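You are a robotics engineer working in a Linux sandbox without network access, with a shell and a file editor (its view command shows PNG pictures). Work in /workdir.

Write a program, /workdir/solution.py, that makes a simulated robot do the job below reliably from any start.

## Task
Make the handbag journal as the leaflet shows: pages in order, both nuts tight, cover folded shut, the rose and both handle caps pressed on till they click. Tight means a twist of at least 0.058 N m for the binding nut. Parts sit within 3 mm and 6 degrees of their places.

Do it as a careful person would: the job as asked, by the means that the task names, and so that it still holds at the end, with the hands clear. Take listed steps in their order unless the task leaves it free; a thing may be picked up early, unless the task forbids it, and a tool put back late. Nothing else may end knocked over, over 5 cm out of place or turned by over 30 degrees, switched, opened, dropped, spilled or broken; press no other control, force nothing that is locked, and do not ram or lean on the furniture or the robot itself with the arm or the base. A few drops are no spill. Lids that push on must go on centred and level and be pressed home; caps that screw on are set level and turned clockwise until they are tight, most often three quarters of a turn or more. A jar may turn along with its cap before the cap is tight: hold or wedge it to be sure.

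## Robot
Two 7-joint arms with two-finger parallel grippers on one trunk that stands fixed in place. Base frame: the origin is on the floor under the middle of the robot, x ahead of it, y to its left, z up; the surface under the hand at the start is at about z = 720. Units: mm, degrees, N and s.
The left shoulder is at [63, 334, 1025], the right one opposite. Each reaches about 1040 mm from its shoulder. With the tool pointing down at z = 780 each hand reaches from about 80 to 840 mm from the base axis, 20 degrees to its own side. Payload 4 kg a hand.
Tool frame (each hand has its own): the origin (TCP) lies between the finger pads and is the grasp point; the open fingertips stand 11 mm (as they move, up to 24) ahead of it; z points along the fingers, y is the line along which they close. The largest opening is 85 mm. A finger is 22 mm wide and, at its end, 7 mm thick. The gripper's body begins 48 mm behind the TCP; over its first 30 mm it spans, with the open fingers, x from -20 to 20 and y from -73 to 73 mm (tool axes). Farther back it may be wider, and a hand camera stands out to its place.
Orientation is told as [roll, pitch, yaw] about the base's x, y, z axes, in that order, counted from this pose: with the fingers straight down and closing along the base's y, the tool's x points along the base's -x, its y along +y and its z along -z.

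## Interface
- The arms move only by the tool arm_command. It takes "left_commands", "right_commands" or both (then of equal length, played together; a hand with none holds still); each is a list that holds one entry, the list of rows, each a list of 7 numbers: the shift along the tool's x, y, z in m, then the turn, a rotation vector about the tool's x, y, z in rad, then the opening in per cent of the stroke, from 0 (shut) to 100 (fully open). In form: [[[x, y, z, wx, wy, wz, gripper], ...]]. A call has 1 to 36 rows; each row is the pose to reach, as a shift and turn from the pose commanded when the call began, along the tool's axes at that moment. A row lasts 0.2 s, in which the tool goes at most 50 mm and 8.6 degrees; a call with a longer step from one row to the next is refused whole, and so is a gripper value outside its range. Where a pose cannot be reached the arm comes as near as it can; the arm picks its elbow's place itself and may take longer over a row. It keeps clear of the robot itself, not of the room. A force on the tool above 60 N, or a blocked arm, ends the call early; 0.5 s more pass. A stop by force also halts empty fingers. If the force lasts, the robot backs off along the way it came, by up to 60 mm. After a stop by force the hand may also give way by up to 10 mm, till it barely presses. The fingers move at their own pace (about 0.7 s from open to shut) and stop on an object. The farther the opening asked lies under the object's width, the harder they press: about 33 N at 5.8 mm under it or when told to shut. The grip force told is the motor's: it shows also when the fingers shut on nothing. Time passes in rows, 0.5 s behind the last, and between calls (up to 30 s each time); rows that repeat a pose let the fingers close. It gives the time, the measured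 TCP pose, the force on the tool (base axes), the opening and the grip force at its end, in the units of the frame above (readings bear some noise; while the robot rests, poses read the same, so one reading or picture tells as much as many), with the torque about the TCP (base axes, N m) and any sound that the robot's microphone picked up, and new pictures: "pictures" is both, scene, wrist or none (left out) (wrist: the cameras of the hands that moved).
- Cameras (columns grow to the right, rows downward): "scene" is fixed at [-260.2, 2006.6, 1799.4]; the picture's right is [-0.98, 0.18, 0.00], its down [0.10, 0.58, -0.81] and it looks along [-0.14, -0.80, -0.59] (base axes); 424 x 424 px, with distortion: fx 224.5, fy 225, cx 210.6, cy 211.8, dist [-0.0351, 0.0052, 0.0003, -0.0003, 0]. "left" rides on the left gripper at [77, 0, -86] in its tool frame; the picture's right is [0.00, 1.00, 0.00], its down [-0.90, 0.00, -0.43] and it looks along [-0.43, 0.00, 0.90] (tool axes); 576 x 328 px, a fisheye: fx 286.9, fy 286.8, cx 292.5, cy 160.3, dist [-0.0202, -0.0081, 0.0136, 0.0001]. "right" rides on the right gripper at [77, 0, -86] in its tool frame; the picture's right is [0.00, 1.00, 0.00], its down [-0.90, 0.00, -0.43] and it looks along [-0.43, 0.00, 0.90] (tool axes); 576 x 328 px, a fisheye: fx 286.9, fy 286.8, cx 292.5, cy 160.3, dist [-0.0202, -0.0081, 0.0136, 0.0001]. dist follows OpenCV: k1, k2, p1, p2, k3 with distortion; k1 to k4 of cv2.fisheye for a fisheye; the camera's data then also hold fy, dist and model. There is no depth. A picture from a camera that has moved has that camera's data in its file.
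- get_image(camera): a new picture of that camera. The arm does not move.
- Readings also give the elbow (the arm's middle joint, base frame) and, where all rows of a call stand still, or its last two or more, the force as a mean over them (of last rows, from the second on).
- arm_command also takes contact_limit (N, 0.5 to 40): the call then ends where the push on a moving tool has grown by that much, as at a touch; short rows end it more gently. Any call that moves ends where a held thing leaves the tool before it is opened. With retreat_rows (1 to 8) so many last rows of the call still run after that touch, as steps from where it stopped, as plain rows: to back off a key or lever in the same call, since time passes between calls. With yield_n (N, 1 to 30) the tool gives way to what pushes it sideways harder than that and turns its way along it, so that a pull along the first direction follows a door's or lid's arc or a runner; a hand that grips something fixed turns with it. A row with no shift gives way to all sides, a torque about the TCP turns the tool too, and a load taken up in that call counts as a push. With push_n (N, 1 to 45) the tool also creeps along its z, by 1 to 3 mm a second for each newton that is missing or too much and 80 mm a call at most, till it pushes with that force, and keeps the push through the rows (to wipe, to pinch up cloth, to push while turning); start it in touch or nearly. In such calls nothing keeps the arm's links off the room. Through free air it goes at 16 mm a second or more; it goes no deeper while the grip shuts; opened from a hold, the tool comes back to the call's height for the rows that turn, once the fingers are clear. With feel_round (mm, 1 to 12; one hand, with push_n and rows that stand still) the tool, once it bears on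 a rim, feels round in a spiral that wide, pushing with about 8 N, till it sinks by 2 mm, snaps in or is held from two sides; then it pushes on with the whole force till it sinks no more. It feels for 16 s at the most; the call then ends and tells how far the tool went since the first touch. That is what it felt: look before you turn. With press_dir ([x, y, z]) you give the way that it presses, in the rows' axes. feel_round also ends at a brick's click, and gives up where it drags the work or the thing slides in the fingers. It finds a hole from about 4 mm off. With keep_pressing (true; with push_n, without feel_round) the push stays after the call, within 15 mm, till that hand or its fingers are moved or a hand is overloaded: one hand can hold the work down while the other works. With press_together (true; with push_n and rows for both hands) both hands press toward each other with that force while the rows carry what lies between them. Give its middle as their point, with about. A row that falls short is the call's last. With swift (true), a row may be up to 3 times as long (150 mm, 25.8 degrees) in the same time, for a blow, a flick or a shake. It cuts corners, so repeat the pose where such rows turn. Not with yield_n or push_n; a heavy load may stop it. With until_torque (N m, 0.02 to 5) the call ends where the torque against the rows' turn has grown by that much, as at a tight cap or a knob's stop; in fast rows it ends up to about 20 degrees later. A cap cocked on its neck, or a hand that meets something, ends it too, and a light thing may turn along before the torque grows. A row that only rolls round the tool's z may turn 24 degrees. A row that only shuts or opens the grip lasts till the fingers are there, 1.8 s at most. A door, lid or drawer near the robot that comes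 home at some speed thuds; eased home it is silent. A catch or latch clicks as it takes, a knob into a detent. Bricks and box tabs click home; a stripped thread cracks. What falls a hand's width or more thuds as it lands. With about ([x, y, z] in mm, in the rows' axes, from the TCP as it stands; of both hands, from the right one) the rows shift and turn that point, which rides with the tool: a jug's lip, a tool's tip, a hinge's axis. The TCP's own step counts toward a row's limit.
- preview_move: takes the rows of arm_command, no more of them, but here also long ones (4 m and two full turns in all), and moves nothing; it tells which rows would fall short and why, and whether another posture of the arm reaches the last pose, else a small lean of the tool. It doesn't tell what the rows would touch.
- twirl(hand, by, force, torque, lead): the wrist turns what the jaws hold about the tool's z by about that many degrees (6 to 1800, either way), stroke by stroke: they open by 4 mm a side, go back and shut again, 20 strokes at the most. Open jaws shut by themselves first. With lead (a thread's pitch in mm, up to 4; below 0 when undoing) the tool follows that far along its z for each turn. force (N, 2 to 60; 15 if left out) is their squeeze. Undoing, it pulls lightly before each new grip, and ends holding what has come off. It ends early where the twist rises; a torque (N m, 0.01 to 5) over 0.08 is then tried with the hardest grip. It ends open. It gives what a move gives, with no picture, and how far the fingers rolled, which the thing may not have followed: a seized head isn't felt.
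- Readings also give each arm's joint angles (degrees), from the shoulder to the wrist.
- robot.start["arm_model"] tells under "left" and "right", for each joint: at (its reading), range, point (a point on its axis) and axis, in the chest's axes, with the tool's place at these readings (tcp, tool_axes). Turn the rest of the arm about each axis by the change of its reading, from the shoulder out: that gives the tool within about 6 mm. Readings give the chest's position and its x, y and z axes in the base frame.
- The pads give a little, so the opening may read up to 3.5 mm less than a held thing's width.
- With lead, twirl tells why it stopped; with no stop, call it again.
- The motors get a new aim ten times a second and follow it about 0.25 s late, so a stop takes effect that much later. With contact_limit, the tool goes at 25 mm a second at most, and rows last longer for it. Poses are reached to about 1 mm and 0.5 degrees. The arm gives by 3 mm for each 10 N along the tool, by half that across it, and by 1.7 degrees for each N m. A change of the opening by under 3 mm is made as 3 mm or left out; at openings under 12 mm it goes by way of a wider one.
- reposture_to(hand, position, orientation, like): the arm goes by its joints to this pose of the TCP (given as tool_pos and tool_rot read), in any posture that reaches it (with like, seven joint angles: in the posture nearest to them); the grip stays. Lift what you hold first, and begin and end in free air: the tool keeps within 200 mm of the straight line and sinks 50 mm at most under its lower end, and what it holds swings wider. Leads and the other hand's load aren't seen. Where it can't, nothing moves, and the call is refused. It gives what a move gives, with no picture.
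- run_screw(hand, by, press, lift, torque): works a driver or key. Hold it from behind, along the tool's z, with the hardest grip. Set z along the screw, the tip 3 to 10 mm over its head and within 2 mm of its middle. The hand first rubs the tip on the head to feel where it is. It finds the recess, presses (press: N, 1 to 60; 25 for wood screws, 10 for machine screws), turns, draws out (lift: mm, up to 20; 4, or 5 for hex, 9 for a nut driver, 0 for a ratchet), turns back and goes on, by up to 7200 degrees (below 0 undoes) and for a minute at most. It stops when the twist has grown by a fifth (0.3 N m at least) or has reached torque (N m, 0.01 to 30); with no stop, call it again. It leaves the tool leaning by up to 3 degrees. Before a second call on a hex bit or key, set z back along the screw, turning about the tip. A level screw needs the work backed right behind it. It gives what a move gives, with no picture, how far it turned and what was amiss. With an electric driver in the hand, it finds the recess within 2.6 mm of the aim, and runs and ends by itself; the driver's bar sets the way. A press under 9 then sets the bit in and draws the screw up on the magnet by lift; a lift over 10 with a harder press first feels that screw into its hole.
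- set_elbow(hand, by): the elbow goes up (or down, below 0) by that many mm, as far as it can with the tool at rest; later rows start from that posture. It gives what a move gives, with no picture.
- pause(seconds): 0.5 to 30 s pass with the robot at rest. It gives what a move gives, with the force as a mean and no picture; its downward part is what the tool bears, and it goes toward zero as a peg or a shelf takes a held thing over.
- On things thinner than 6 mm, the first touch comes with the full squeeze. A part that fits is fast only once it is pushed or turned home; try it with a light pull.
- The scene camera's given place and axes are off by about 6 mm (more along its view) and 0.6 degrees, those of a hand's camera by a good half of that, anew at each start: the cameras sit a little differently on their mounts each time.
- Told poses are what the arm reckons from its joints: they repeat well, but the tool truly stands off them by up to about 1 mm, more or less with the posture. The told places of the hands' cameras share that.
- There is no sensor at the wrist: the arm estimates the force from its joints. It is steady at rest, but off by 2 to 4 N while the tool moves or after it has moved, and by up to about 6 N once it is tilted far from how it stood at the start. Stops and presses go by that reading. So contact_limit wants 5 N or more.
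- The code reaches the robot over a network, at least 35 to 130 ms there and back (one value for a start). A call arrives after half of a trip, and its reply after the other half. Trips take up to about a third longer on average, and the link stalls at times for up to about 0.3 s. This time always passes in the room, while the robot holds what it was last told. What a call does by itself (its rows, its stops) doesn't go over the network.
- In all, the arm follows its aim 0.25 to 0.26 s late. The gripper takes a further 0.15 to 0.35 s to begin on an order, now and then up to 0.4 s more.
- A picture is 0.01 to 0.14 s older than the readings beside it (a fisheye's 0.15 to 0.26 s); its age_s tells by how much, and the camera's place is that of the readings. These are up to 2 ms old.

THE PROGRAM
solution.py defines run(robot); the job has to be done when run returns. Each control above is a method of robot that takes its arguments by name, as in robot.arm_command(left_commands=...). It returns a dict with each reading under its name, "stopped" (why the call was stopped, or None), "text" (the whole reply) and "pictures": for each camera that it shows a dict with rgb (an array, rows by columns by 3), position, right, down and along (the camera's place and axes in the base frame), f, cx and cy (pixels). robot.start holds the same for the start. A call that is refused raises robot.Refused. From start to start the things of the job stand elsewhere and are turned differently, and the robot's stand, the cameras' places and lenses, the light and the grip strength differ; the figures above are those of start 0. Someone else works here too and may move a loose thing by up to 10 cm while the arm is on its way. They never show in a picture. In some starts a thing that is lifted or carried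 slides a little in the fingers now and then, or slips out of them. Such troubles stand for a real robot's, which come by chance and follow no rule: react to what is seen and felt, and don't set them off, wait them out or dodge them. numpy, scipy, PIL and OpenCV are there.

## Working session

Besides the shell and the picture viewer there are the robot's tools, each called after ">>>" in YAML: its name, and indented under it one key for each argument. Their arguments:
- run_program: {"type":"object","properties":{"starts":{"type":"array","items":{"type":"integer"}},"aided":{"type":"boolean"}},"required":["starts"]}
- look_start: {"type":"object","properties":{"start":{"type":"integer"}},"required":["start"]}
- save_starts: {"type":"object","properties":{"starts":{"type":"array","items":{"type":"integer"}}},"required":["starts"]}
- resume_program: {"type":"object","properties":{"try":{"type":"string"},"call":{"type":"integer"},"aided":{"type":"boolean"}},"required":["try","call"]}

Start 0 reads:
time_s: 0.0
left_tool_pos: [461.4, 425.0, 1068.3]
left_tool_rot: [0.0, -0.1, 0.0]
left_wrist_force: [0.0, 0.0, 0.0]
left_wrist_torque: [0.0, 0.0, 0.0]
left_width: 85.3
left_gripper_force: 0.1
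left_joint angles: [35.8, 25.0, 74.7, 87.6, -24.1, 85.7, -140.7]
left_elbow: [215.1, 230.9, 1404.0]
right_tool_pos: [452.3, -83.4, 1050.3]
right_tool_rot: [0.1, -0.1, 0.0]
right_wrist_force: [0.0, 0.0, 0.0]
right_wrist_torque: [0.0, 0.0, 0.0]
right_width: 85.3
right_gripper_force: 0.0
right_joint angles: [17.5, 23.1, -22.2, 78.4, 8.7, 80.1, 140.4]
right_elbow: [217.1, -286.0, 1413.3]
chest position: [-0.0, 0.1, 1024.8]
chest axes: [[1.0, 0.0004, 0.0], [-0.0004, 1.0, 0.0], [0.0, 0.0, 1.0]]
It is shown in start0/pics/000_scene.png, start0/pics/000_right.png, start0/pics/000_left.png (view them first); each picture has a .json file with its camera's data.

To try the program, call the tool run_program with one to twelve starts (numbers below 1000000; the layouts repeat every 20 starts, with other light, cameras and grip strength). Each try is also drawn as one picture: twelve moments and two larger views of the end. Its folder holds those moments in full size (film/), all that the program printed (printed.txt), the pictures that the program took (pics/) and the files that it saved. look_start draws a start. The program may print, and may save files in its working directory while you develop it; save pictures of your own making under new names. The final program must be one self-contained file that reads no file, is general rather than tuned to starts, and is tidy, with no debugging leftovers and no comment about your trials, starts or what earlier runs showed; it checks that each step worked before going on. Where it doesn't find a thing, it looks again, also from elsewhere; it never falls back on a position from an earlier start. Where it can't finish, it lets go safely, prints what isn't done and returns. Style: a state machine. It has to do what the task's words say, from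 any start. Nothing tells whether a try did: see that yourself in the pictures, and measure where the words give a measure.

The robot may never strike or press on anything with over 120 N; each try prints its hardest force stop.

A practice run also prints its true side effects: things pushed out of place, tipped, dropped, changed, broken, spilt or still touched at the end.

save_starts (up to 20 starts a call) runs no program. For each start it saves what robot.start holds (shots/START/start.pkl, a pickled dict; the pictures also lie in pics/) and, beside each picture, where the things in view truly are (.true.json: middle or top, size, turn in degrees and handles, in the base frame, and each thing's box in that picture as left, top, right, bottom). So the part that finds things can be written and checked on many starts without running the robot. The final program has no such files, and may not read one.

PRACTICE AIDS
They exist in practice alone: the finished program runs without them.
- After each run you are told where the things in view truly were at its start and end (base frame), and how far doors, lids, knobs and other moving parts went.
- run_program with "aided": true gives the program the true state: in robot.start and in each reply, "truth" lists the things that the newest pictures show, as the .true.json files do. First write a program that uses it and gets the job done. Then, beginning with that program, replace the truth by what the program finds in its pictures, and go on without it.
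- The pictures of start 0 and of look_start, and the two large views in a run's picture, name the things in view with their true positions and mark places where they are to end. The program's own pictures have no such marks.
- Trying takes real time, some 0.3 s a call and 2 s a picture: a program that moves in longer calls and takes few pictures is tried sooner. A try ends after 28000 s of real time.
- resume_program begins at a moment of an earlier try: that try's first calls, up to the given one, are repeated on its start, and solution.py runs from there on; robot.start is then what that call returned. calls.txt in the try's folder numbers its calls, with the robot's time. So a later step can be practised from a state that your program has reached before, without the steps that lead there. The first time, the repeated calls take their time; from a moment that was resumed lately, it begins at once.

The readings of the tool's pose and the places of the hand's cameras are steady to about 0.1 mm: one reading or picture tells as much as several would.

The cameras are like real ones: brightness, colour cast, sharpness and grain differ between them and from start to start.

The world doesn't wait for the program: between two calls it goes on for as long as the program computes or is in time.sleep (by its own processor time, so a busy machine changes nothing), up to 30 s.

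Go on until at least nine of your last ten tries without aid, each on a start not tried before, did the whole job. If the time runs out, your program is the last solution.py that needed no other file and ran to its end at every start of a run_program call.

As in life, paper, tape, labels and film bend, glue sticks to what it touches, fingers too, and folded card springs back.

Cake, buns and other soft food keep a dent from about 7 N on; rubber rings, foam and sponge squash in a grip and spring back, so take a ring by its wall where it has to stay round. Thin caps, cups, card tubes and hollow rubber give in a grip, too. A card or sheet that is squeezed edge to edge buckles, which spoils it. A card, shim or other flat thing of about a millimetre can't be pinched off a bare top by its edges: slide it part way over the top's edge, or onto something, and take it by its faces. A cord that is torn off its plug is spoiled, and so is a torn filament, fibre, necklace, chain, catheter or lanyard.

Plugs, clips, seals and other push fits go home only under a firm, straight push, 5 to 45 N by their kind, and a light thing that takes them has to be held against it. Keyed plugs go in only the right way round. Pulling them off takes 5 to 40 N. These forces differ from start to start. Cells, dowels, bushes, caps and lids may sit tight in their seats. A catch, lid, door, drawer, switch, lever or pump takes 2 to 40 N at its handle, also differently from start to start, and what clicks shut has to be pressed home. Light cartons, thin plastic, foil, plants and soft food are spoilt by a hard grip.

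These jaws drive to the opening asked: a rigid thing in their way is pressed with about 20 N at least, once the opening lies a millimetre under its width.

```bash
cd /workdir; ls -laR . | head -50; cat start0/pics/*.json; nproc; free -g; python3 -c "import cv2, numpy, scipy; print(cv2.__version__, numpy.__version__, scipy.__version__)"
```

```text
.:
total 16
drwxr-xr-x  4 agent agent 4096 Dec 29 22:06 .
drwxr-xr-x 22 root  root  4096 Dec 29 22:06 ..
drwxr-xr-x  2 agent agent 4096 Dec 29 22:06 pics
drwxr-xr-x  3 agent agent 4096 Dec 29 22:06 start0

./pics:
total 8
drwxr-xr-x 2 agent agent 4096 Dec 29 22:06 .
drwxr-xr-x 4 agent agent 4096 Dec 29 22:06 ..

./start0:
total 12
drwxr-xr-x 3 agent agent 4096 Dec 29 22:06 .
drwxr-xr-x 4 agent agent 4096 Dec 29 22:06 ..
drwxr-xr-x 2 agent agent 4096 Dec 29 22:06 pics

./start0/pics:
total 836
drwxr-xr-x 2 agent agent   4096 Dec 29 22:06 .
drwxr-xr-x 3 agent agent   4096 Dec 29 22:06 ..
-rw-r--r-- 1 agent agent    270 Jan  1  1970 000_left.json
-rw-r--r-- 1 agent agent 294882 Jan  1  1970 000_left.png
-rw-r--r-- 1 agent agent    268 Jan  1  1970 000_right.json
-rw-r--r-- 1 agent agent 290454 Jan  1  1970 000_right.png
-rw-r--r-- 1 agent agent    275 Jan  1  1970 000_scene.json
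-rw-r--r-- 1 agent agent 246352 Jan  1  1970 000_scene.png
{"position": [385.3, 424.4, 1153.1], "right": [-0.0005, 1.0, 0.002], "down": [0.9028, -0.0004, 0.4301], "along": [0.4301, 0.0021, -0.9028], "f": 286.9, "cx": 292.5, "cy": 160.3, "fy": 286.8, "dist": [-0.0202, -0.0081, 0.0136, 0.0001], "model": "fisheye", "age_s": 0.243}{"position": [377.0, -85.2, 1135.3], "right": [-0.0011, 1.0, 0.0019], "down": [0.903, 0.0002, 0.4296], "along": [0.4296, 0.0023, -0.903], "f": 286.9, "cx": 292.5, "cy": 160.3, "fy": 286.8, "dist": [-0.0202, -0.0081, 0.0136, 0.0001], "model": "fisheye", "age_s": 0.212}{"position": [-260.2, 2006.6, 1799.4], "right": [-0.9841, 0.1775, 0.0], "down": [0.104, 0.5767, -0.8103], "along": [-0.1438, -0.7975, -0.586], "f": 224.5, "cx": 210.6, "cy": 211.8, "fy": 225.0, "dist": [-0.0351, 0.0052, 0.0003, -0.0003, 0], "model": "radial", "age_s": 0.036}2
               total        used        free      shared  buff/cache   available
Mem:               3           0           3           0           0           3
Swap:              0           0           0
4.12.0 2.3.5 1.16.1
```

View /workdir/start0/pics/000_scene.png

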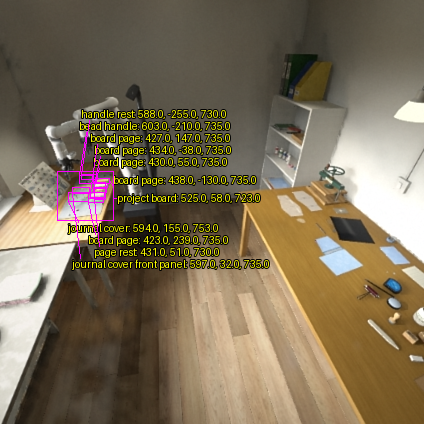

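View /workdir/start0/pics/000_right.png

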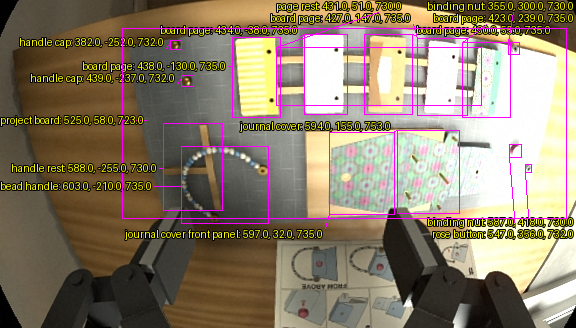

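View /workdir/start0/pics/000_left.png

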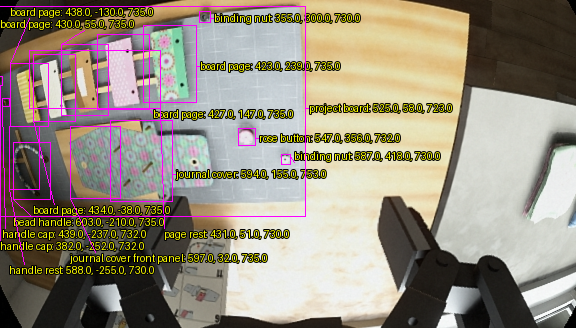

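>>> save_starts:
  starts: [0,1,2,3,4,5,6,7,8,9,10,11,12,13,14,15,16,17,18,19]

```text
shots/0: start.pkl, pics/000_scene.true.json, pics/000_right.true.json, pics/000_left.true.json
shots/1: start.pkl, pics/000_scene.true.json, pics/000_right.true.json, pics/000_left.true.json
shots/2: start.pkl, pics/000_scene.true.json, pics/000_right.true.json, pics/000_left.true.json
shots/3: start.pkl, pics/000_scene.true.json, pics/000_right.true.json, pics/000_left.true.json
shots/4: start.pkl, pics/000_scene.true.json, pics/000_right.true.json, pics/000_left.true.json
shots/5: start.pkl, pics/000_scene.true.json, pics/000_right.true.json, pics/000_left.true.json
shots/6: start.pkl, pics/000_scene.true.json, pics/000_right.true.json, pics/000_left.true.json
shots/7: start.pkl, pics/000_scene.true.json, pics/000_right.true.json, pics/000_left.true.json
shots/8: start.pkl, pics/000_scene.true.json, pics/000_right.true.json, pics/000_left.true.json
shots/9: start.pkl, pics/000_scene.true.json, pics/000_right.true.json, pics/000_left.true.json
shots/10: start.pkl, pics/000_scene.true.json, pics/000_right.true.json, pics/000_left.true.json
shots/11: start.pkl, pics/000_scene.true.json, pics/000_right.true.json, pics/000_left.true.json
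shots/12: start.pkl, pics/000_scene.true.json, pics/000_right.true.json, pics/000_left.true.json
shots/13: start.pkl, pics/000_scene.true.json, pics/000_right.true.json, pics/000_left.true.json
shots/14: start.pkl, pics/000_scene.true.json, pics/000_right.true.json, pics/000_left.true.json
shots/15: start.pkl, pics/000_scene.true.json, pics/000_right.true.json, pics/000_left.true.json
shots/16: start.pkl, pics/000_scene.true.json, pics/000_right.true.json, pics/000_left.true.json
shots/17: start.pkl, pics/000_scene.true.json, pics/000_right.true.json, pics/000_left.true.json
shots/18: start.pkl, pics/000_scene.true.json, pics/000_right.true.json, pics/000_left.true.json
shots/19: start.pkl, pics/000_scene.true.json, pics/000_right.true.json, pics/000_left.true.json
```

```bash
cd /workdir; ls -R shots/0; cat shots/0/pics/000_right.true.json; echo; python3 -c "
import pickle
d=pickle.load(open('shots/0/start.pkl','rb'))
for k,v in d.items():
    if k=='pictures':
        for c,p in v.items(): print(c,{a:(b.shape if hasattr(b,'shape') else b) for a,b in p.items()})
    else: print(k,repr(v))
"
```

```text
shots/0:
pics
start.pkl

shots/0/pics:
000_left.json
000_left.png
000_left.true.json
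000_right.json
000_right.png
000_right.true.json
000_scene.json
000_scene.png
000_scene.true.json
{"time_s": 0.0, "things": [{"name": "journal cover", "centre": [594.0, 155.0, 753.0], "size": [102.0, 154.0, 37.0], "yaw": 91.0, "tilt": 0, "foot_top_z": [734.0, 771.0], "box": [397, 130, 459, 213]}, {"name": "board page", "centre": [430.0, 55.0, 735.0], "size": [54.0, 112.0, 3.0], "yaw": -88.0, "tilt": 0, "foot_top_z": [734.0, 737.0], "box": [364, 34, 412, 114]}, {"name": "board page", "centre": [438.0, -130.0, 735.0], "size": [54.0, 112.0, 3.0], "yaw": -88.0, "tilt": 0, "foot_top_z": [734.0, 737.0], "box": [232, 37, 280, 117]}, {"name": "board page", "centre": [423.0, 239.0, 735.0], "size": [54.0, 112.0, 3.0], "yaw": -88.0, "tilt": 0, "foot_top_z": [734.0, 737.0], "box": [462, 42, 510, 117]}, {"name": "board page", "centre": [434.0, -38.0, 735.0], "size": [54.0, 112.0, 3.0], "yaw": -88.0, "tilt": 0, "foot_top_z": [734.0, 737.0], "box": [304, 34, 347, 114]}, {"name": "board page", "centre": [427.0, 147.0, 735.0], "size": [54.0, 112.0, 3.0], "yaw": -88.0, "tilt": 0, "foot_top_z": [734.0, 737.0], "box": [417, 38, 467, 115]}, {"name": "bead handle", "centre": [603.0, -210.0, 735.0], "size": [112.0, 152.0, 13.0], "yaw": -134.0, "tilt": 5, "foot_top_z": [724.0, 747.0], "box": [181, 146, 268, 223]}, {"name": "binding nut", "centre": [355.0, 300.0, 730.0], "size": [14.0, 14.0, 8.0], "yaw": 81.0, "tilt": 0, "foot_top_z": [726.0, 734.0], "box": [508, 42, 519, 54]}, {"name": "binding nut", "centre": [587.0, 418.0, 730.0], "size": [14.0, 14.0, 8.0], "yaw": 59.0, "tilt": 0, "foot_top_z": [726.0, 734.0], "box": [525, 164, 531, 172]}, {"name": "rose button", "centre": [547.0, 356.0, 732.0], "size": [24.0, 24.0, 12.0], "yaw": 138.0, "tilt": 0, "foot_top_z": [726.0, 737.0], "box": [509, 144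, 521, 157]}, {"name": "handle cap", "centre": [439.0, -237.0, 732.0], "size": [13.0, 13.0, 12.0], "yaw": 16.0, "tilt": 0, "foot_top_z": [726.0, 738.0], "box": [181, 75, 193, 86]}, {"name": "handle cap", "centre": [382.0, -252.0, 732.0], "size": [13.0, 13.0, 12.0], "yaw": 133.0, "tilt": 0, "foot_top_z": [726.0, 738.0], "box": [170, 40, 181, 49]}, {"name": "page rest", "centre": [431.0, 51.0, 730.0], "size": [408.0, 54.0, 8.0], "yaw": -88.0, "tilt": 0, "foot_top_z": [726.0, 734.0], "box": [276, 47, 481, 105]}, {"name": "project board", "centre": [525.0, 58.0, 723.0], "size": [780.0, 330.0, 6.0], "yaw": -88.0, "tilt": 0, "foot_top_z": [720.0, 726.0], "box": [122, 28, 566, 218]}, {"name": "journal cover front panel", "centre": [597.0, 32.0, 735.0], "handles": [[615.0, -12.0, 735.0]], "moves": "turns", "axis": [-1.0, -0.03, 0.0], "pivot": [596.0, 78.0, 735.0], "now": -0.0, "shut_open": [90.0, 0.0], "box": [329, 132, 394, 214]}, {"name": "handle rest", "centre": [588.0, -255.0, 730.0], "size": [94.0, 156.0, 8.0], "yaw": -88.0, "tilt": 0, "foot_top_z": [726.0, 734.0], "box": [163, 123, 222, 210]}]}
stopped None
text 'time_s: 0.0\nleft_tool_pos: [461.4, 425.0, 1068.3]\nleft_tool_rot: [0.0, -0.1, 0.0]\nleft_wrist_force: [0.0, 0.0, 0.0]\nleft_wrist_torque: [0.0, 0.0, 0.0]\nleft_width: 85.3\nleft_gripper_force: 0.1\nleft_joint angles: [35.8, 25.0, 74.7, 87.6, -24.1, 85.7, -140.7]\nleft_elbow: [215.1, 230.9, 1404.0]\nright_tool_pos: [452.3, -83.4, 1050.3]\nright_tool_rot: [0.1, -0.1, 0.0]\nright_wrist_force: [0.0, 0.0, 0.0]\nright_wrist_torque: [0.0, 0.0, 0.0]\nright_width: 85.3\nright_gripper_force: 0.0\nright_joint angles: [17.5, 23.1, -22.2, 78.4, 8.7, 80.1, 140.4]\nright_elbow: [217.1, -286.0, 1413.3]\nchest position: [-0.0, 0.1, 1024.8]\nchest axes: [[1.0, 0.0004, 0.0], [-0.0004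, 1.0, 0.0], [0.0, 0.0, 1.0]]'
time_s 0.0
left_tool_pos [461.4, 425.0, 1068.3]
left_tool_rot [0.0, -0.1, 0.0]
left_wrist_force [0.0, 0.0, 0.0]
left_wrist_torque [0.0, 0.0, 0.0]
left_width 85.3
left_gripper_force 0.1
left_joint angles [35.8, 25.0, 74.7, 87.6, -24.1, 85.7, -140.7]
left_elbow [215.1, 230.9, 1404.0]
right_tool_pos [452.3, -83.4, 1050.3]
right_tool_rot [0.1, -0.1, 0.0]
right_wrist_force [0.0, 0.0, 0.0]
right_wrist_torque [0.0, 0.0, 0.0]
right_width 85.3
right_gripper_force 0.0
right_joint angles [17.5, 23.1, -22.2, 78.4, 8.7, 80.1, 140.4]
right_elbow [217.1, -286.0, 1413.3]
chest position [-0.0, 0.1, 1024.8]
chest axes [[1.0, 0.0004, 0.0], [-0.0004, 1.0, 0.0], [0.0, 0.0, 1.0]]
scene {'position': (3,), 'right': (3,), 'down': (3,), 'along': (3,), 'f': 224.5, 'cx': 210.6, 'cy': 211.8, 'fy': 225.0, 'dist': (5,), 'model': 'radial', 'age_s': 0.036, 'rgb': (424, 424, 3)}
right {'position': (3,), 'right': (3,), 'down': (3,), 'along': (3,), 'f': 286.9, 'cx': 292.5, 'cy': 160.3, 'fy': 286.8, 'dist': (4,), 'model': 'fisheye', 'age_s': 0.212, 'rgb': (328, 576, 3)}
left {'position': (3,), 'right': (3,), 'down': (3,), 'along': (3,), 'f': 286.9, 'cx': 292.5, 'cy': 160.3, 'fy': 286.8, 'dist': (4,), 'model': 'fisheye', 'age_s': 0.243, 'rgb': (328, 576, 3)}
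arm_model {'left': {'at': [35.78, 25.01, 74.65, 87.57, -24.15, 85.71, -140.73], 'range': [[-175.0, 175.0], [-126.0, 126.0], [-175.0, 175.0], [2.0, 145.0], [-175.0, 175.0], [-117.0, 117.0], [-175.0, 175.0]], 'point': [[60.0, 330.0, -128.4], [63.1, 334.4, 0.0], [139.0, 287.5, 190.7], [214.7, 230.9, 378.7], [379.2, 357.8, 360.8], [461.2, 424.5, 353.1], [461.5, 424.5, 185.6]], 'axis': [[0.0, 0.0, -1.0], [0.5847, 0.8113, 0.0], [0.343, -0.2472, 0.9062], [-0.5542, 0.7257, 0.4077], [0.7723, 0.631, -0.0733], [-0.6327, 0.7744, -0.0003], [0.0013, 0.0007, -1.0]], 'slides': [False, False, False, False, False, False, False], 'tcp': [461.7, 424.6, 43.6], 'tool_axes': [[-1.0, 0.0003, -0.0013], [0.0003, 1.0, 0.0007], [0.0013, 0.0007, -1.0]]}, 'right': {'at': [17.5, 23.14, -22.22, 78.38, 8.66, 80.05, 140.44], 'range': [[-175.0, 175.0], [-126.0, 126.0], [-175.0, 175.0], [2.0, 145.0], [-175.0, 175.0], [-117.0, 117.0], [-175.0, 175.0]], 'point': [[60.0, -330.0, -128.4], [61.6, -335.1, 0.0], [142.4, -316.3, 193.5], [217.3, -286.5, 387.9], [371.7, -150.7, 353.1], [452.0, -84.0, 335.0], [452.1, -83.7, 167.6]], 'axis': [[0.0, 0.0, 1.0], [-0.3007, 0.9537, 0.0], [-0.3747, -0.1182, -0.9196], [-0.6101, 0.7783, 0.1486], [-0.7593, -0.6279, 0.1711], [-0.6372, 0.7707, 0.0002], [-0.0011, -0.0012, 1.0]], 'slides': [False, False, False, False, False, False, False], 'tcp': [452.2, -83.5, 25.5], 'tool_axes': [[-1.0, -0.0004, -0.0011], [-0.0004, 1.0, 0.0012], [0.0011, 0.0012, -1.0]]}}
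```

```bash
cd /workdir; mkdir -p view; cat > mont.py <<'E'
import sys, cv2, numpy as np
def mont(files, cols, scale, out):
    ims=[]
    for f in files:
        im=cv2.imread(f)
        im=cv2.resize(im,None,fx=scale,fy=scale,interpolation=cv2.INTER_CUBIC if scale>1 else cv2.INTER_AREA)
        cv2.putText(im,f[-32:],(4,14),0,0.45,(0,0,255),1)
        ims.append(im)
    h=max(i.shape[0] for i in ims); w=max(i.shape[1] for i in ims)
    rows=(len(ims)+cols-1)//cols
    M=np.zeros((rows*h,cols*w,3),np.uint8)
    for k,i in enumerate(ims):
        M[k//cols*h:k//cols*h+i.shape[0],k%cols*w:k%cols*w+i.shape[1]]=i
    cv2.imwrite(out,M)
if __name__=='__main__':
    mont(sys.argv[4:],int(sys.argv[2]),float(sys.argv[3]),sys.argv[1])
E
python3 mont.py view/a.png 1 2.5 shots/0/pics/000_right.png shots/0/pics/000_left.png
python3 mont.py view/b.png 3 1 shots/{1,2,3,4,5,6,7,8,9,10,11,12}/pics/000_right.png
```

```text
(no output)
```

View /workdir/view/a.png

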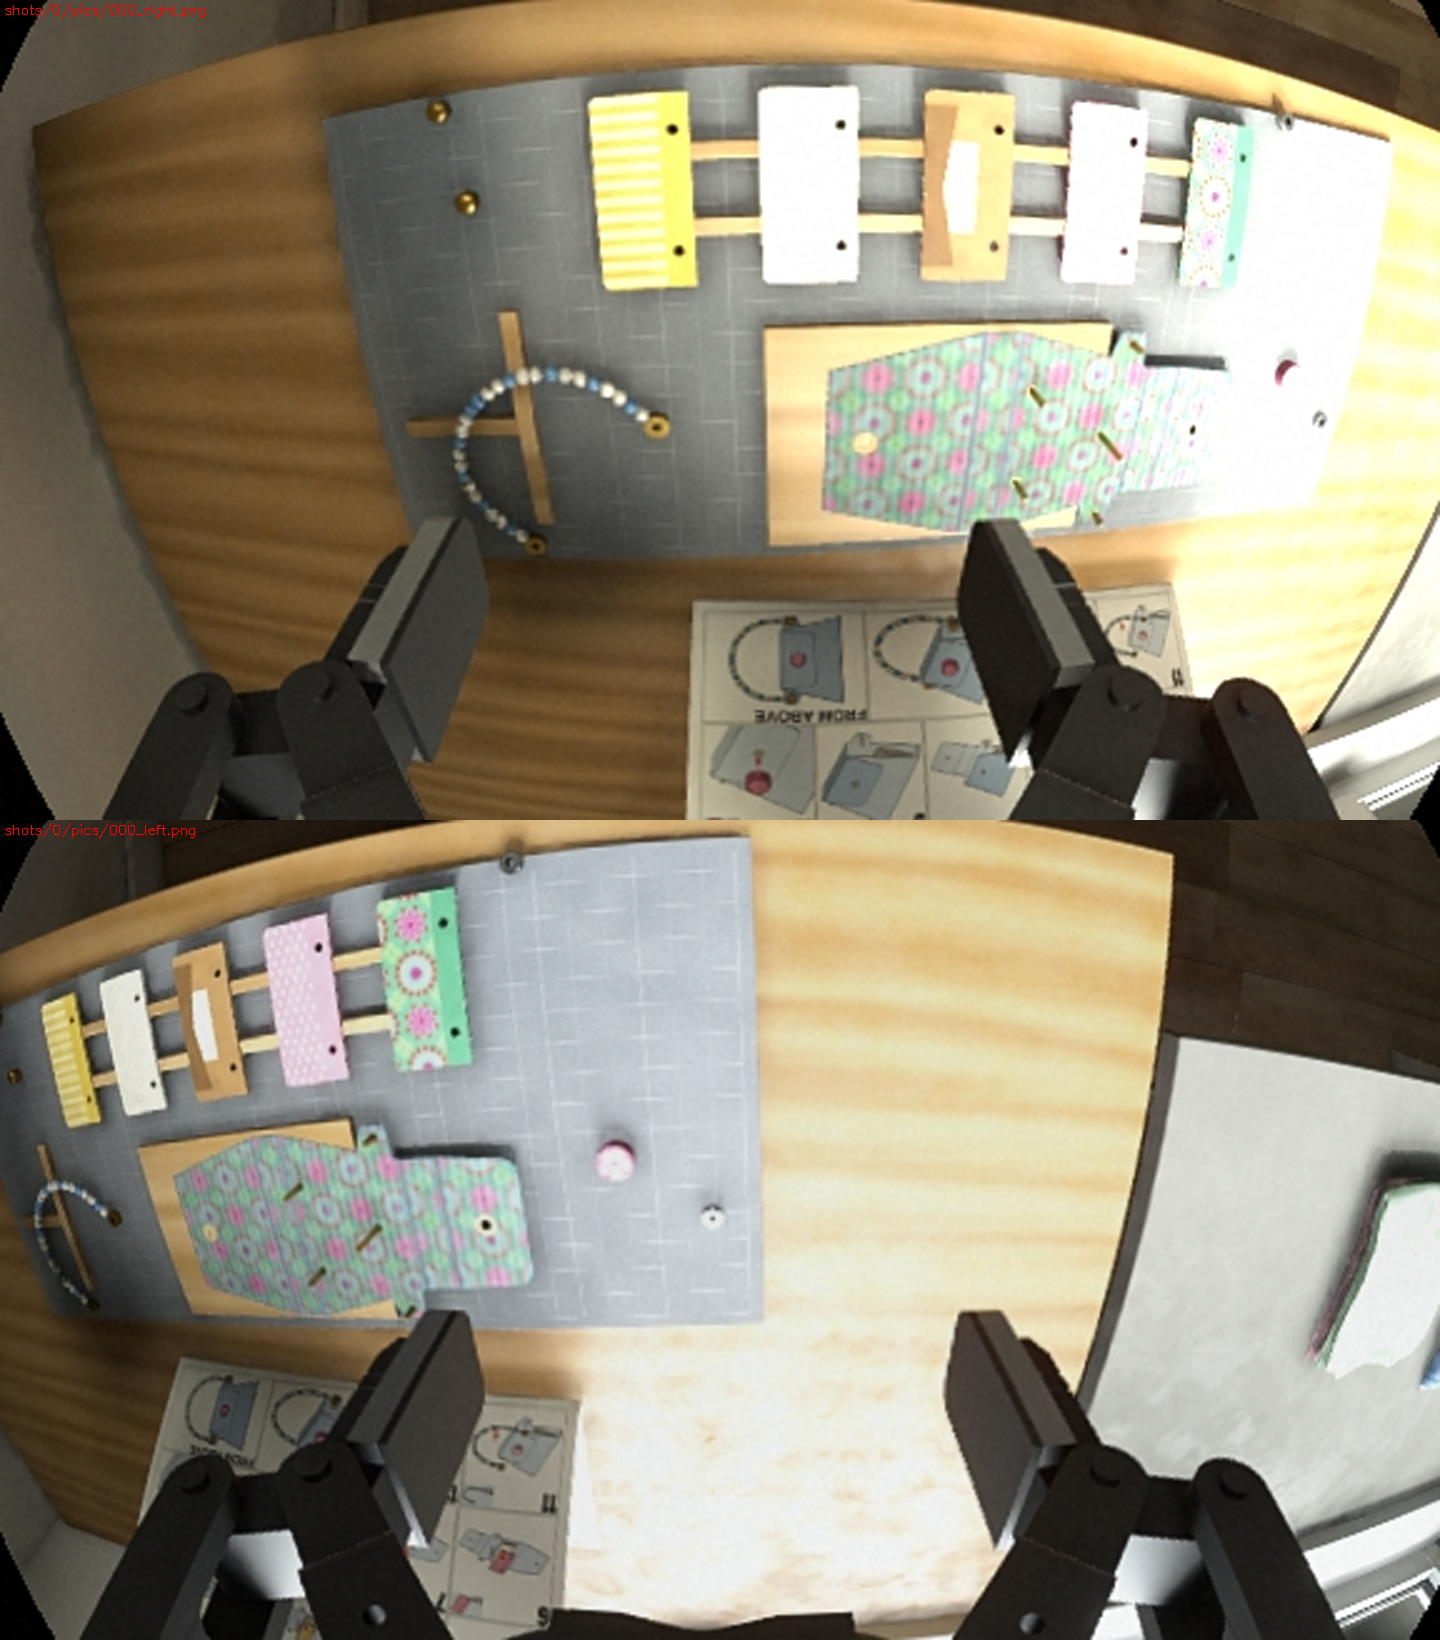

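View /workdir/view/b.png

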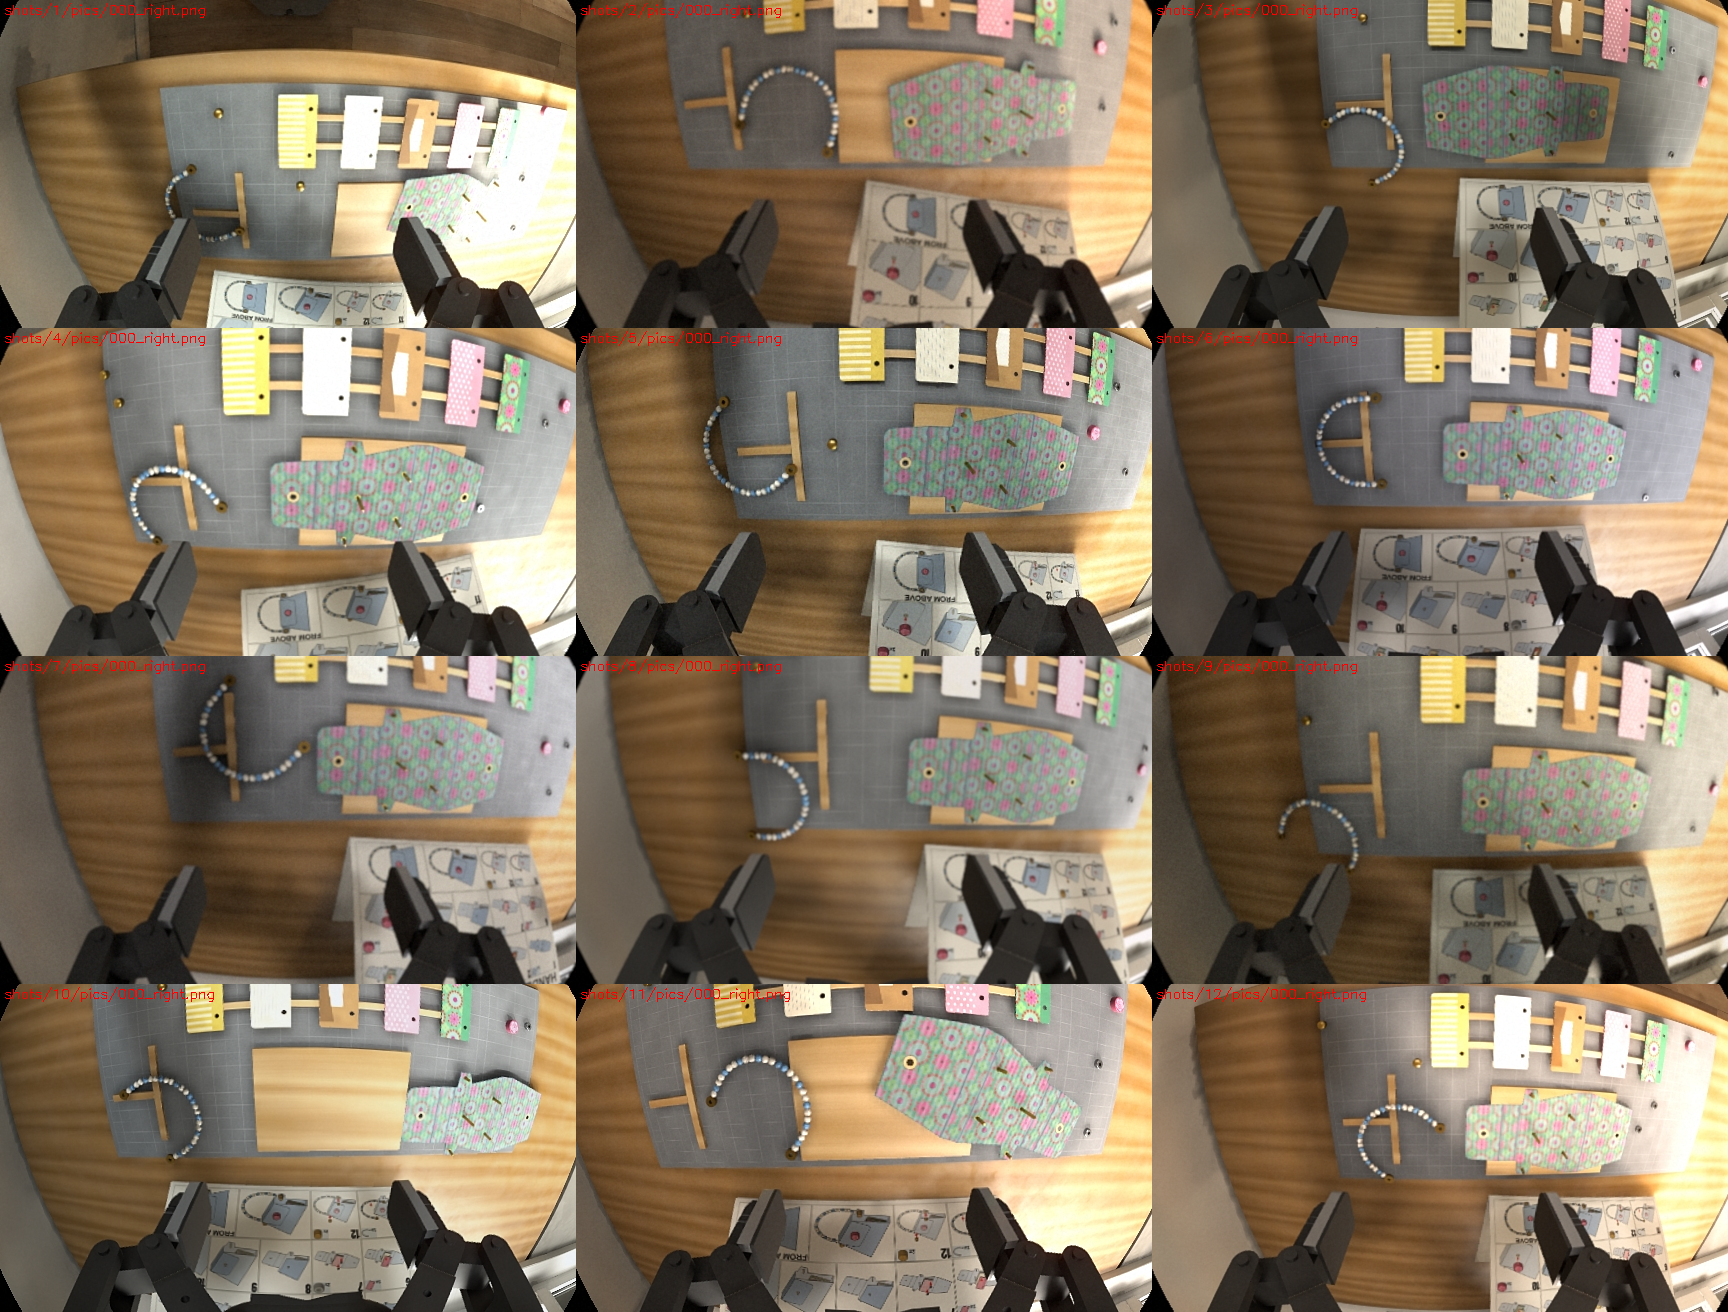

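```bash
cd /workdir; cat > tab.py <<'E'
import json,pickle
for s in range(20):
    T={}
    for c in ['scene','right','left']:
        for t in json.load(open(f'shots/{s}/pics/000_{c}.true.json'))['things']:
            t.pop('box',None)
            T[(t['name'],tuple(t['centre']))]=t
    d=pickle.load(open(f'shots/{s}/start.pkl','rb'))
    print('==',s,d['left_tool_pos'],d['right_tool_pos'],d['chest position'])
    for k in sorted(T):
        t=T[k]
        if t['name'] in('board page',):
            print('  pg',t['centre'],t['yaw'],end=';')
            continue
        print('  ',t['name'],[int(x) for x in t['centre']],t.get('yaw'),t.get('tilt'),t.get('foot_top_z'),{a:b for a,b in t.items() if a not in('name','centre','yaw','tilt','foot_top_z','size','moves')} or '')
E
python3 tab.py | head -120
```

```text
== 0 [461.4, 425.0, 1068.3] [452.3, -83.4, 1050.3] [-0.0, 0.1, 1024.8]
   bead handle [603, -210, 735] -134.0 5 [724.0, 747.0] 
   binding nut [355, 300, 730] 81.0 0 [726.0, 734.0] 
   binding nut [587, 418, 730] 59.0 0 [726.0, 734.0] 
  pg [423.0, 239.0, 735.0] -88.0;  pg [427.0, 147.0, 735.0] -88.0;  pg [430.0, 55.0, 735.0] -88.0;  pg [434.0, -38.0, 735.0] -88.0;  pg [438.0, -130.0, 735.0] -88.0;   handle cap [382, -252, 732] 133.0 0 [726.0, 738.0] 
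   handle cap [439, -237, 732] 16.0 0 [726.0, 738.0] 
   handle rest [588, -255, 730] -88.0 0 [726.0, 734.0] 
   journal cover [594, 155, 753] 91.0 0 [734.0, 771.0] 
   journal cover front panel [597, 32, 735] None None None {'handles': [[615.0, -12.0, 735.0]], 'axis': [-1.0, -0.03, 0.0], 'pivot': [596.0, 78.0, 735.0], 'now': -0.0, 'shut_open': [90.0, 0.0]}
   page rest [431, 51, 730] -88.0 0 [726.0, 734.0] 
   project board [525, 58, 723] -88.0 0 [720.0, 726.0] 
   rose button [547, 356, 732] 138.0 0 [726.0, 737.0] 
== 1 [384.7, 579.0, 1021.8] [376.0, 2.3, 1039.1] [0.0, -0.1, 1024.8]
   bead handle [580, -165, 733] -59.0 4 [720.0, 746.0] 
   binding nut [525, 475, 730] 47.0 0 [726.0, 734.0] 
   binding nut [658, 515, 730] 75.0 0 [726.0, 734.0] 
  pg [436.0, 9.0, 735.0] -90.0;  pg [437.0, 102.0, 735.0] -90.0;  pg [437.0, 194.0, 735.0] -90.0;  pg [438.0, 287.0, 735.0] -90.0;  pg [438.0, 379.0, 735.0] -90.0;   handle cap [407, -104, 732] 50.0 0 [726.0, 738.0] 
   handle cap [527, 15, 732] 103.0 0 [726.0, 738.0] 
   handle rest [581, -123, 730] -90.0 0 [726.0, 734.0] 
   journal cover [593, 351, 749] 80.0 4 [726.0, 772.0] 
   journal cover flap [612, 454, 727] None None None {'handles': [[615.0, 475.0, 727.0]], 'axis': [0.99, -0.17, 0.01], 'pivot': [607.0, 427.0, 727.0], 'now': 1.3, 'shut_open': [90.0, 0.0]}
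   page rest [437, 190, 730] -90.0 0 [726.0, 734.0] 
   project board [532, 194, 723] -90.0 0 [720.0, 726.0] 
   rose button [379, 491, 732] 118.0 0 [726.0, 737.0] 
== 2 [418.4, 189.6, 1071.0] [518.8, -161.8, 1017.5] [0.1, 0.2, 1024.8]
   bead handle [539, -269, 736] 162.0 7 [721.0, 751.0] 
   binding nut [366, 249, 730] -30.0 0 [726.0, 734.0] 
   binding nut [521, 249, 730] -84.0 0 [726.0, 734.0] 
  pg [379.0, 99.0, 735.0] -90.0;  pg [380.0, -86.0, 735.0] -90.0;  pg [380.0, 6.0, 735.0] -90.0;  pg [381.0, -179.0, 735.0] -90.0;  pg [382.0, -271.0, 735.0] -90.0;   handle cap [336, -423, 732] -16.0 0 [726.0, 738.0] 
   handle cap [406, -326, 732] 78.0 0 [726.0, 738.0] 
   journal cover [544, 44, 751] 97.0 4 [729.0, 774.0] 
   journal cover front panel [558, -79, 740] None None None {'handles': [[580.0, -122.0, 742.0]], 'axis': [-0.99, -0.11, 0.01], 'pivot': [553.0, -34.0, 738.0], 'now': -0.3, 'shut_open': [90.0, 0.0]}
   journal cover spine [552, -21, 737] None None None {'axis': [-0.99, -0.11, 0.01], 'pivot': [550.0, -8.0, 737.0], 'now': -0.8, 'shut_open': [90.0, 0.0]}
   pressing block [545, -90, 730] -90.0 0 [726.0, 734.0] 
   project board [475, -86, 723] -90.0 0 [720.0, 726.0] 
   rose button [417, 216, 732] 17.0 0 [726.0, 737.0] 
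== 3 [481.5, 401.8, 1068.7] [454.3, -72.4, 1072.9] [0.0, -0.0, 1024.7]
   bead handle [546, -192, 734] 120.0 6 [718.0, 750.0] 
   binding nut [351, 355, 730] -61.0 0 [726.0, 734.0] 
   binding nut [565, 413, 730] -40.0 0 [726.0, 734.0] 
  pg [336.0, -67.0, 735.0] -90.0;  pg [337.0, 25.0, 735.0] -90.0;  pg [337.0, 118.0, 735.0] -90.0;  pg [337.0, 210.0, 735.0] -90.0;  pg [338.0, 303.0, 735.0] -90.0;   handle cap [289, -219, 732] -174.0 0 [726.0, 738.0] 
   handle cap [344, -192, 732] -135.0 0 [726.0, 738.0] 
   handle rest [481, -199, 730] -90.0 0 [726.0, 734.0] 
   journal cover [494, 73, 753] 93.0 0 [734.0, 771.0] 
   journal cover front panel [500, -50, 734] None None None {'handles': [[520.0, -94.0, 734.0]], 'axis': [-1.0, -0.05, 0.0], 'pivot': [498.0, -4.0, 735.0], 'now': -0.1, 'shut_open': [90.0, 0.0]}
   journal cover spine [497, 9, 735] None None None {'axis': [-1.0, -0.05, 0.0], 'pivot': [497.0, 22.0, 735.0], 'now': -0.0, 'shut_open': [90.0, 0.0]}
   pressing block [502, 113, 730] -90.0 0 [726.0, 734.0] 
   rose button [396, 466, 732] 75.0 0 [726.0, 737.0] 
== 4 [512.4, 342.8, 1053.2] [457.3, -48.1, 987.3] [-0.1, 0.0, 1024.9]
   bead handle [561, -229, 736] -151.0 4 [724.0, 748.0] 
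   binding nut [425, 364, 730] 59.0 0 [726.0, 734.0] 
   binding nut [577, 252, 730] 157.0 0 [726.0, 734.0] 
  pg [387.0, -102.0, 735.0] -91.0;  pg [388.0, -10.0, 735.0] -91.0;  pg [389.0, 83.0, 735.0] -91.0;  pg [390.0, 175.0, 735.0] -91.0;  pg [392.0, 268.0, 735.0] -91.0;   handle cap [372, -302, 732] 54.0 0 [726.0, 738.0] 
   handle cap [415, -282, 732] 89.0 0 [726.0, 738.0] 
   journal cover [554, 60, 753] -91.0 0 [734.0, 771.0] 
   journal cover flap [552, -47, 735] None None None {'handles': [[552.0, -68.0, 735.0]], 'axis': [-1.0, 0.01, 0.0], 'pivot': [553.0, -19.0, 735.0], 'now': -0.0, 'shut_open': [90.0, 0.0]}
   journal cover top strip [553, -5, 735] None None None {'axis': [-1.0, 0.01, 0.0], 'pivot': [553.0, 9.0, 735.0], 'now': -0.0, 'shut_open': [90.0, 0.0]}
   page rest [389, 79, 730] -91.0 0 [726.0, 734.0] 
   project board [484, 82, 723] -91.0 0 [720.0, 726.0] 
   rose button [387, 410, 732] 40.0 0 [726.0, 737.0] 
== 5 [486.2, 243.9, 1048.8] [534.5, -100.3, 1009.7] [0.1, 0.1, 1024.6]
   bead handle [584, -284, 732] -47.0 4 [719.0, 746.0] 
   binding nut [450, 314, 730] -73.0 0 [726.0, 734.0] 
   binding nut [602, 394, 730] 108.0 0 [726.0, 734.0] 
  pg [430.0, -105.0, 735.0] -90.0;  pg [430.0, -13.0, 735.0] -90.0;  pg [430.0, 80.0, 735.0] -90.0;  pg [430.0, 172.0, 735.0] -90.0;  pg [430.0, 265.0, 735.0] -90.0;   handle cap [369, -259, 732] 87.0 0 [726.0, 738.0] 
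   handle cap [569, -145, 732] -36.0 0 [726.0, 738.0] 
   handle rest [575, -236, 730] -90.0 0 [726.0, 734.0] 
   journal cover [595, 59, 753] -90.0 0 [734.0, 771.0] 
   journal cover flap [595, -48, 735] None None None {'handles': [[595.0, -69.0, 735.0]], 'axis': [-1.0, 0.0, 0.0], 'pivot': [595.0, -20.0, 735.0], 'now': -0.0, 'shut_open': [90.0, 0.0]}
   journal cover top strip [595, -6, 735] None None None {'axis': [-1.0, 0.0, 0.0], 'pivot': [595.0, 8.0, 735.0], 'now': -0.0, 'shut_open': [90.0, 0.0]}
   pressing block [595, 76, 730] -90.0 0 [726.0, 734.0] 
   rose button [535, 270, 732] -22.0 0 [726.0, 737.0] 
== 6 [533.0, 427.3, 968.1] [450.9, -89.2, 1054.1] [-0.1, -0.1, 1024.7]
   bead handle [492, -233, 738] -90.0 0 [732.0, 745.0] 
   binding nut [339, 335, 730] 73.0 0 [726.0, 734.0] 
   binding nut [590, 316, 730] -96.0 0 [726.0, 734.0] 
  pg [347.0, -115.0, 735.0] -90.0;  pg [347.0, -22.0, 735.0] -90.0;  pg [347.0, 70.0, 735.0] -90.0;  pg [347.0, 163.0, 735.0] -90.0;  pg [347.0, 255.0, 735.0] -90.0;   handle cap [263, -363, 726] -38.0 0 [720.0, 732.0] 
   handle cap [294, -292, 732] 83.0 0 [726.0, 738.0] 
   handle rest [492, -246, 730] -90.0 0 [726.0, 734.0] 
   journal cover [512, 49, 753] -90.0 0 [734.0, 771.0] 
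   journal cover flap [512, -58, 735] None None None {'handles': [[512.0, -79.0, 735.0]], 'axis': [-1.0, 0.0, 0.0], 'pivot': [512.0, -30.0, 735.0], 'now': -0.0, 'shut_open': [90.0, 0.0]}
   journal cover front panel [512, 172, 735] None None None {'handles': [[495.0, 217.0, 735.0]], 'axis': [1.0, 0.0, 0.0], 'pivot': [512.0, 126.0, 735.0], 'now': -0.0, 'shut_open': [90.0, 0.0]}
   journal cover top strip [512, -16, 735] None None None {'axis': [-1.0, 0.0, 0.0], 'pivot': [512.0, -2.0, 735.0], 'now': -0.0, 'shut_open': [90.0, 0.0]}
   rose button [308, 392, 732] 0.0 0 [726.0, 737.0] 
== 7 [513.0, 176.5, 1043.9] [486.1, -242.6, 1024.0] [0.0, -0.1, 1025.0]
   bead handle [472, -311, 735] -44.0 5 [724.0, 746.0] 
   binding nut [432, 294, 730] 74.0 0 [726.0, 734.0] 
   binding nut [535, 270, 730] 159.0 0 [726.0, 734.0] 
  pg [333.0, 129.0, 735.0] -89.0;  pg [334.0, 37.0, 735.0] -89.0;  pg [336.0, -56.0, 735.0] -89.0;  pg [337.0, -148.0, 735.0] -89.0;  pg [339.0, -241.0, 735.0] -89.0;   handle cap [251, -66, 726] -38.0 0 [720.0, 732.0] 
   handle cap [292, -308, 732] 143.0 0 [726.0, 738.0] 
   handle rest [486, -369, 730] -89.0 0 [726.0, 734.0] 
   journal cover [501, -74, 753] -89.0 0 [734.0, 771.0] 
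   journal cover flap [503, -181, 735] None None None {'handles': [[503.0, -202.0, 735.0]], 'axis': [-1.0, -0.02, 0.0], 'pivot': [503.0, -153.0, 735.0], 'now': -0.0, 'shut_open': [90.0, 0.0]}
   journal cover front panel [499, 49, 735] None None None {'handles': [[482.0, 94.0, 735.0]], 'axis': [1.0, 0.02, 0.0], 'pivot': [500.0, 3.0, 735.0], 'now': -0.0, 'shut_open': [90.0, 0.0]}
   journal cover top strip [502, -139, 735] None None None {'axis': [-1.0, -0.02, 0.0], 'pivot': [502.0, -125.0, 735.0], 'now': -0.0, 'shut_open': [90.0, 0.0]}
   rose button [446, 222, 732] 166.0 0 [726.0, 737.0] 
== 8 [478.6, 257.0, 995.9] [505.4, -199.1, 1022.6] [-0.2, 0.0, 1024.8]
   bead handle [584, -339, 734] 88.0 5 [720.0, 747.0] 
   binding nut [464, 348, 730] 134.0 0 [726.0, 734.0] 
   binding nut [576, 340, 730] 16.0 0 [726.0, 734.0] 
  pg [379.0, -169.0, 735.0] -91.0;  pg [380.0, -76.0, 735.0] -91.0;  pg [381.0, 16.0, 735.0] -91.0;  pg [382.0, 109.0, 735.0] -91.0;  pg [384.0, 201.0, 735.0] -91.0;   handle cap [374, -295, 732] 97.0 0 [726.0, 738.0] 
   handle cap [391, -348, 732] 165.0 0 [726.0, 738.0] 
   handle rest [522, -302, 730] -91.0 0 [726.0, 734.0] 
   journal cover [546, -7, 753] -91.0 0 [734.0, 771.0] 
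   journal cover flap [544, -114, 735] None None None {'handles': [[544.0, -135.0, 735.0]], 'axis': [-1.0, 0.01, 0.0], 'pivot': [545.0, -86.0, 735.0], 'now': -0.0, 'shut_open': [90.0, 0.0]}
   journal cover front panel [548, 116, 735] None None None {'handles': [[531.0, 161.0, 735.0]], 'axis': [1.0, -0.01, 0.0], 'pivot': [547.0, 70.0, 735.0], 'now': -0.0, 'shut_open': [90.0, 0.0]}
   journal cover top strip [545, -72, 735] None None None {'axis': [-1.0, 0.01, 0.0], 'pivot': [545.0, -58.0, 735.0], 'now': -0.0, 'shut_open': [90.0, 0.0]}
   rose button [509, 351, 732] 39.0 0 [726.0, 737.0] 
== 9 [501.7, 375.5, 984.0] [532.7, -106.4, 1006.9] [0.1, 0.2, 1024.9]
   bead handle [654, -300, 729] 153.0 3 [718.0, 741.0] 
   binding nut [382, 380, 730] 115.0 0 [726.0, 734.0] 
   binding nut [657, 403, 730] -100.0 0 [726.0, 734.0] 
  pg [438.0, -105.0, 735.0] -90.0;  pg [439.0, -12.0, 735.0] -90.0;  pg [439.0, 80.0, 735.0] -90.0;  pg [440.0, 173.0, 735.0] -90.0;  pg [441.0, 265.0, 735.0] -90.0;   handle cap [350, -234, 726] 125.0 0 [720.0, 732.0] 
   handle cap [480, -292, 732] -50.0 0 [726.0, 738.0] 
   handle rest [582, -237, 730] -90.0 0 [726.0, 734.0] 
   journal cover [604, 58, 753] -90.0 0 [734.0, 771.0] 
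   journal cover flap [603, -49, 735] None None None {'handles': [[603.0, -70.0, 735.0]], 'axis': [-1.0, 0.01, 0.0], 'pivot': [603.0, -21.0, 735.0], 'now': -0.0, 'shut_open': [90.0, 0.0]}
   journal cover front panel [605, 181, 735] None None None {'handles': [[588.0, 226.0, 735.0]], 'axis': [1.0, -0.01, 0.0], 'pivot': [605.0, 135.0, 735.0], 'now': -0.0, 'shut_open': [90.0, 0.0]}
   journal cover top strip [604, -7, 735] None None None {'axis': [-1.0, 0.01, 0.0], 'pivot': [604.0, 7.0, 735.0], 'now': -0.0, 'shut_open': [90.0, 0.0]}
   rose button [567, 434, 732] -138.0 0 [726.0, 737.0] 
```

```bash
cd /workdir; python3 mont.py view/b.png 3 1 shots/{13,14,15,16,17,18,19}/pics/000_right.png shots/{1,3,10,11,13}/pics/000_left.png
```

```text
(no output)
```

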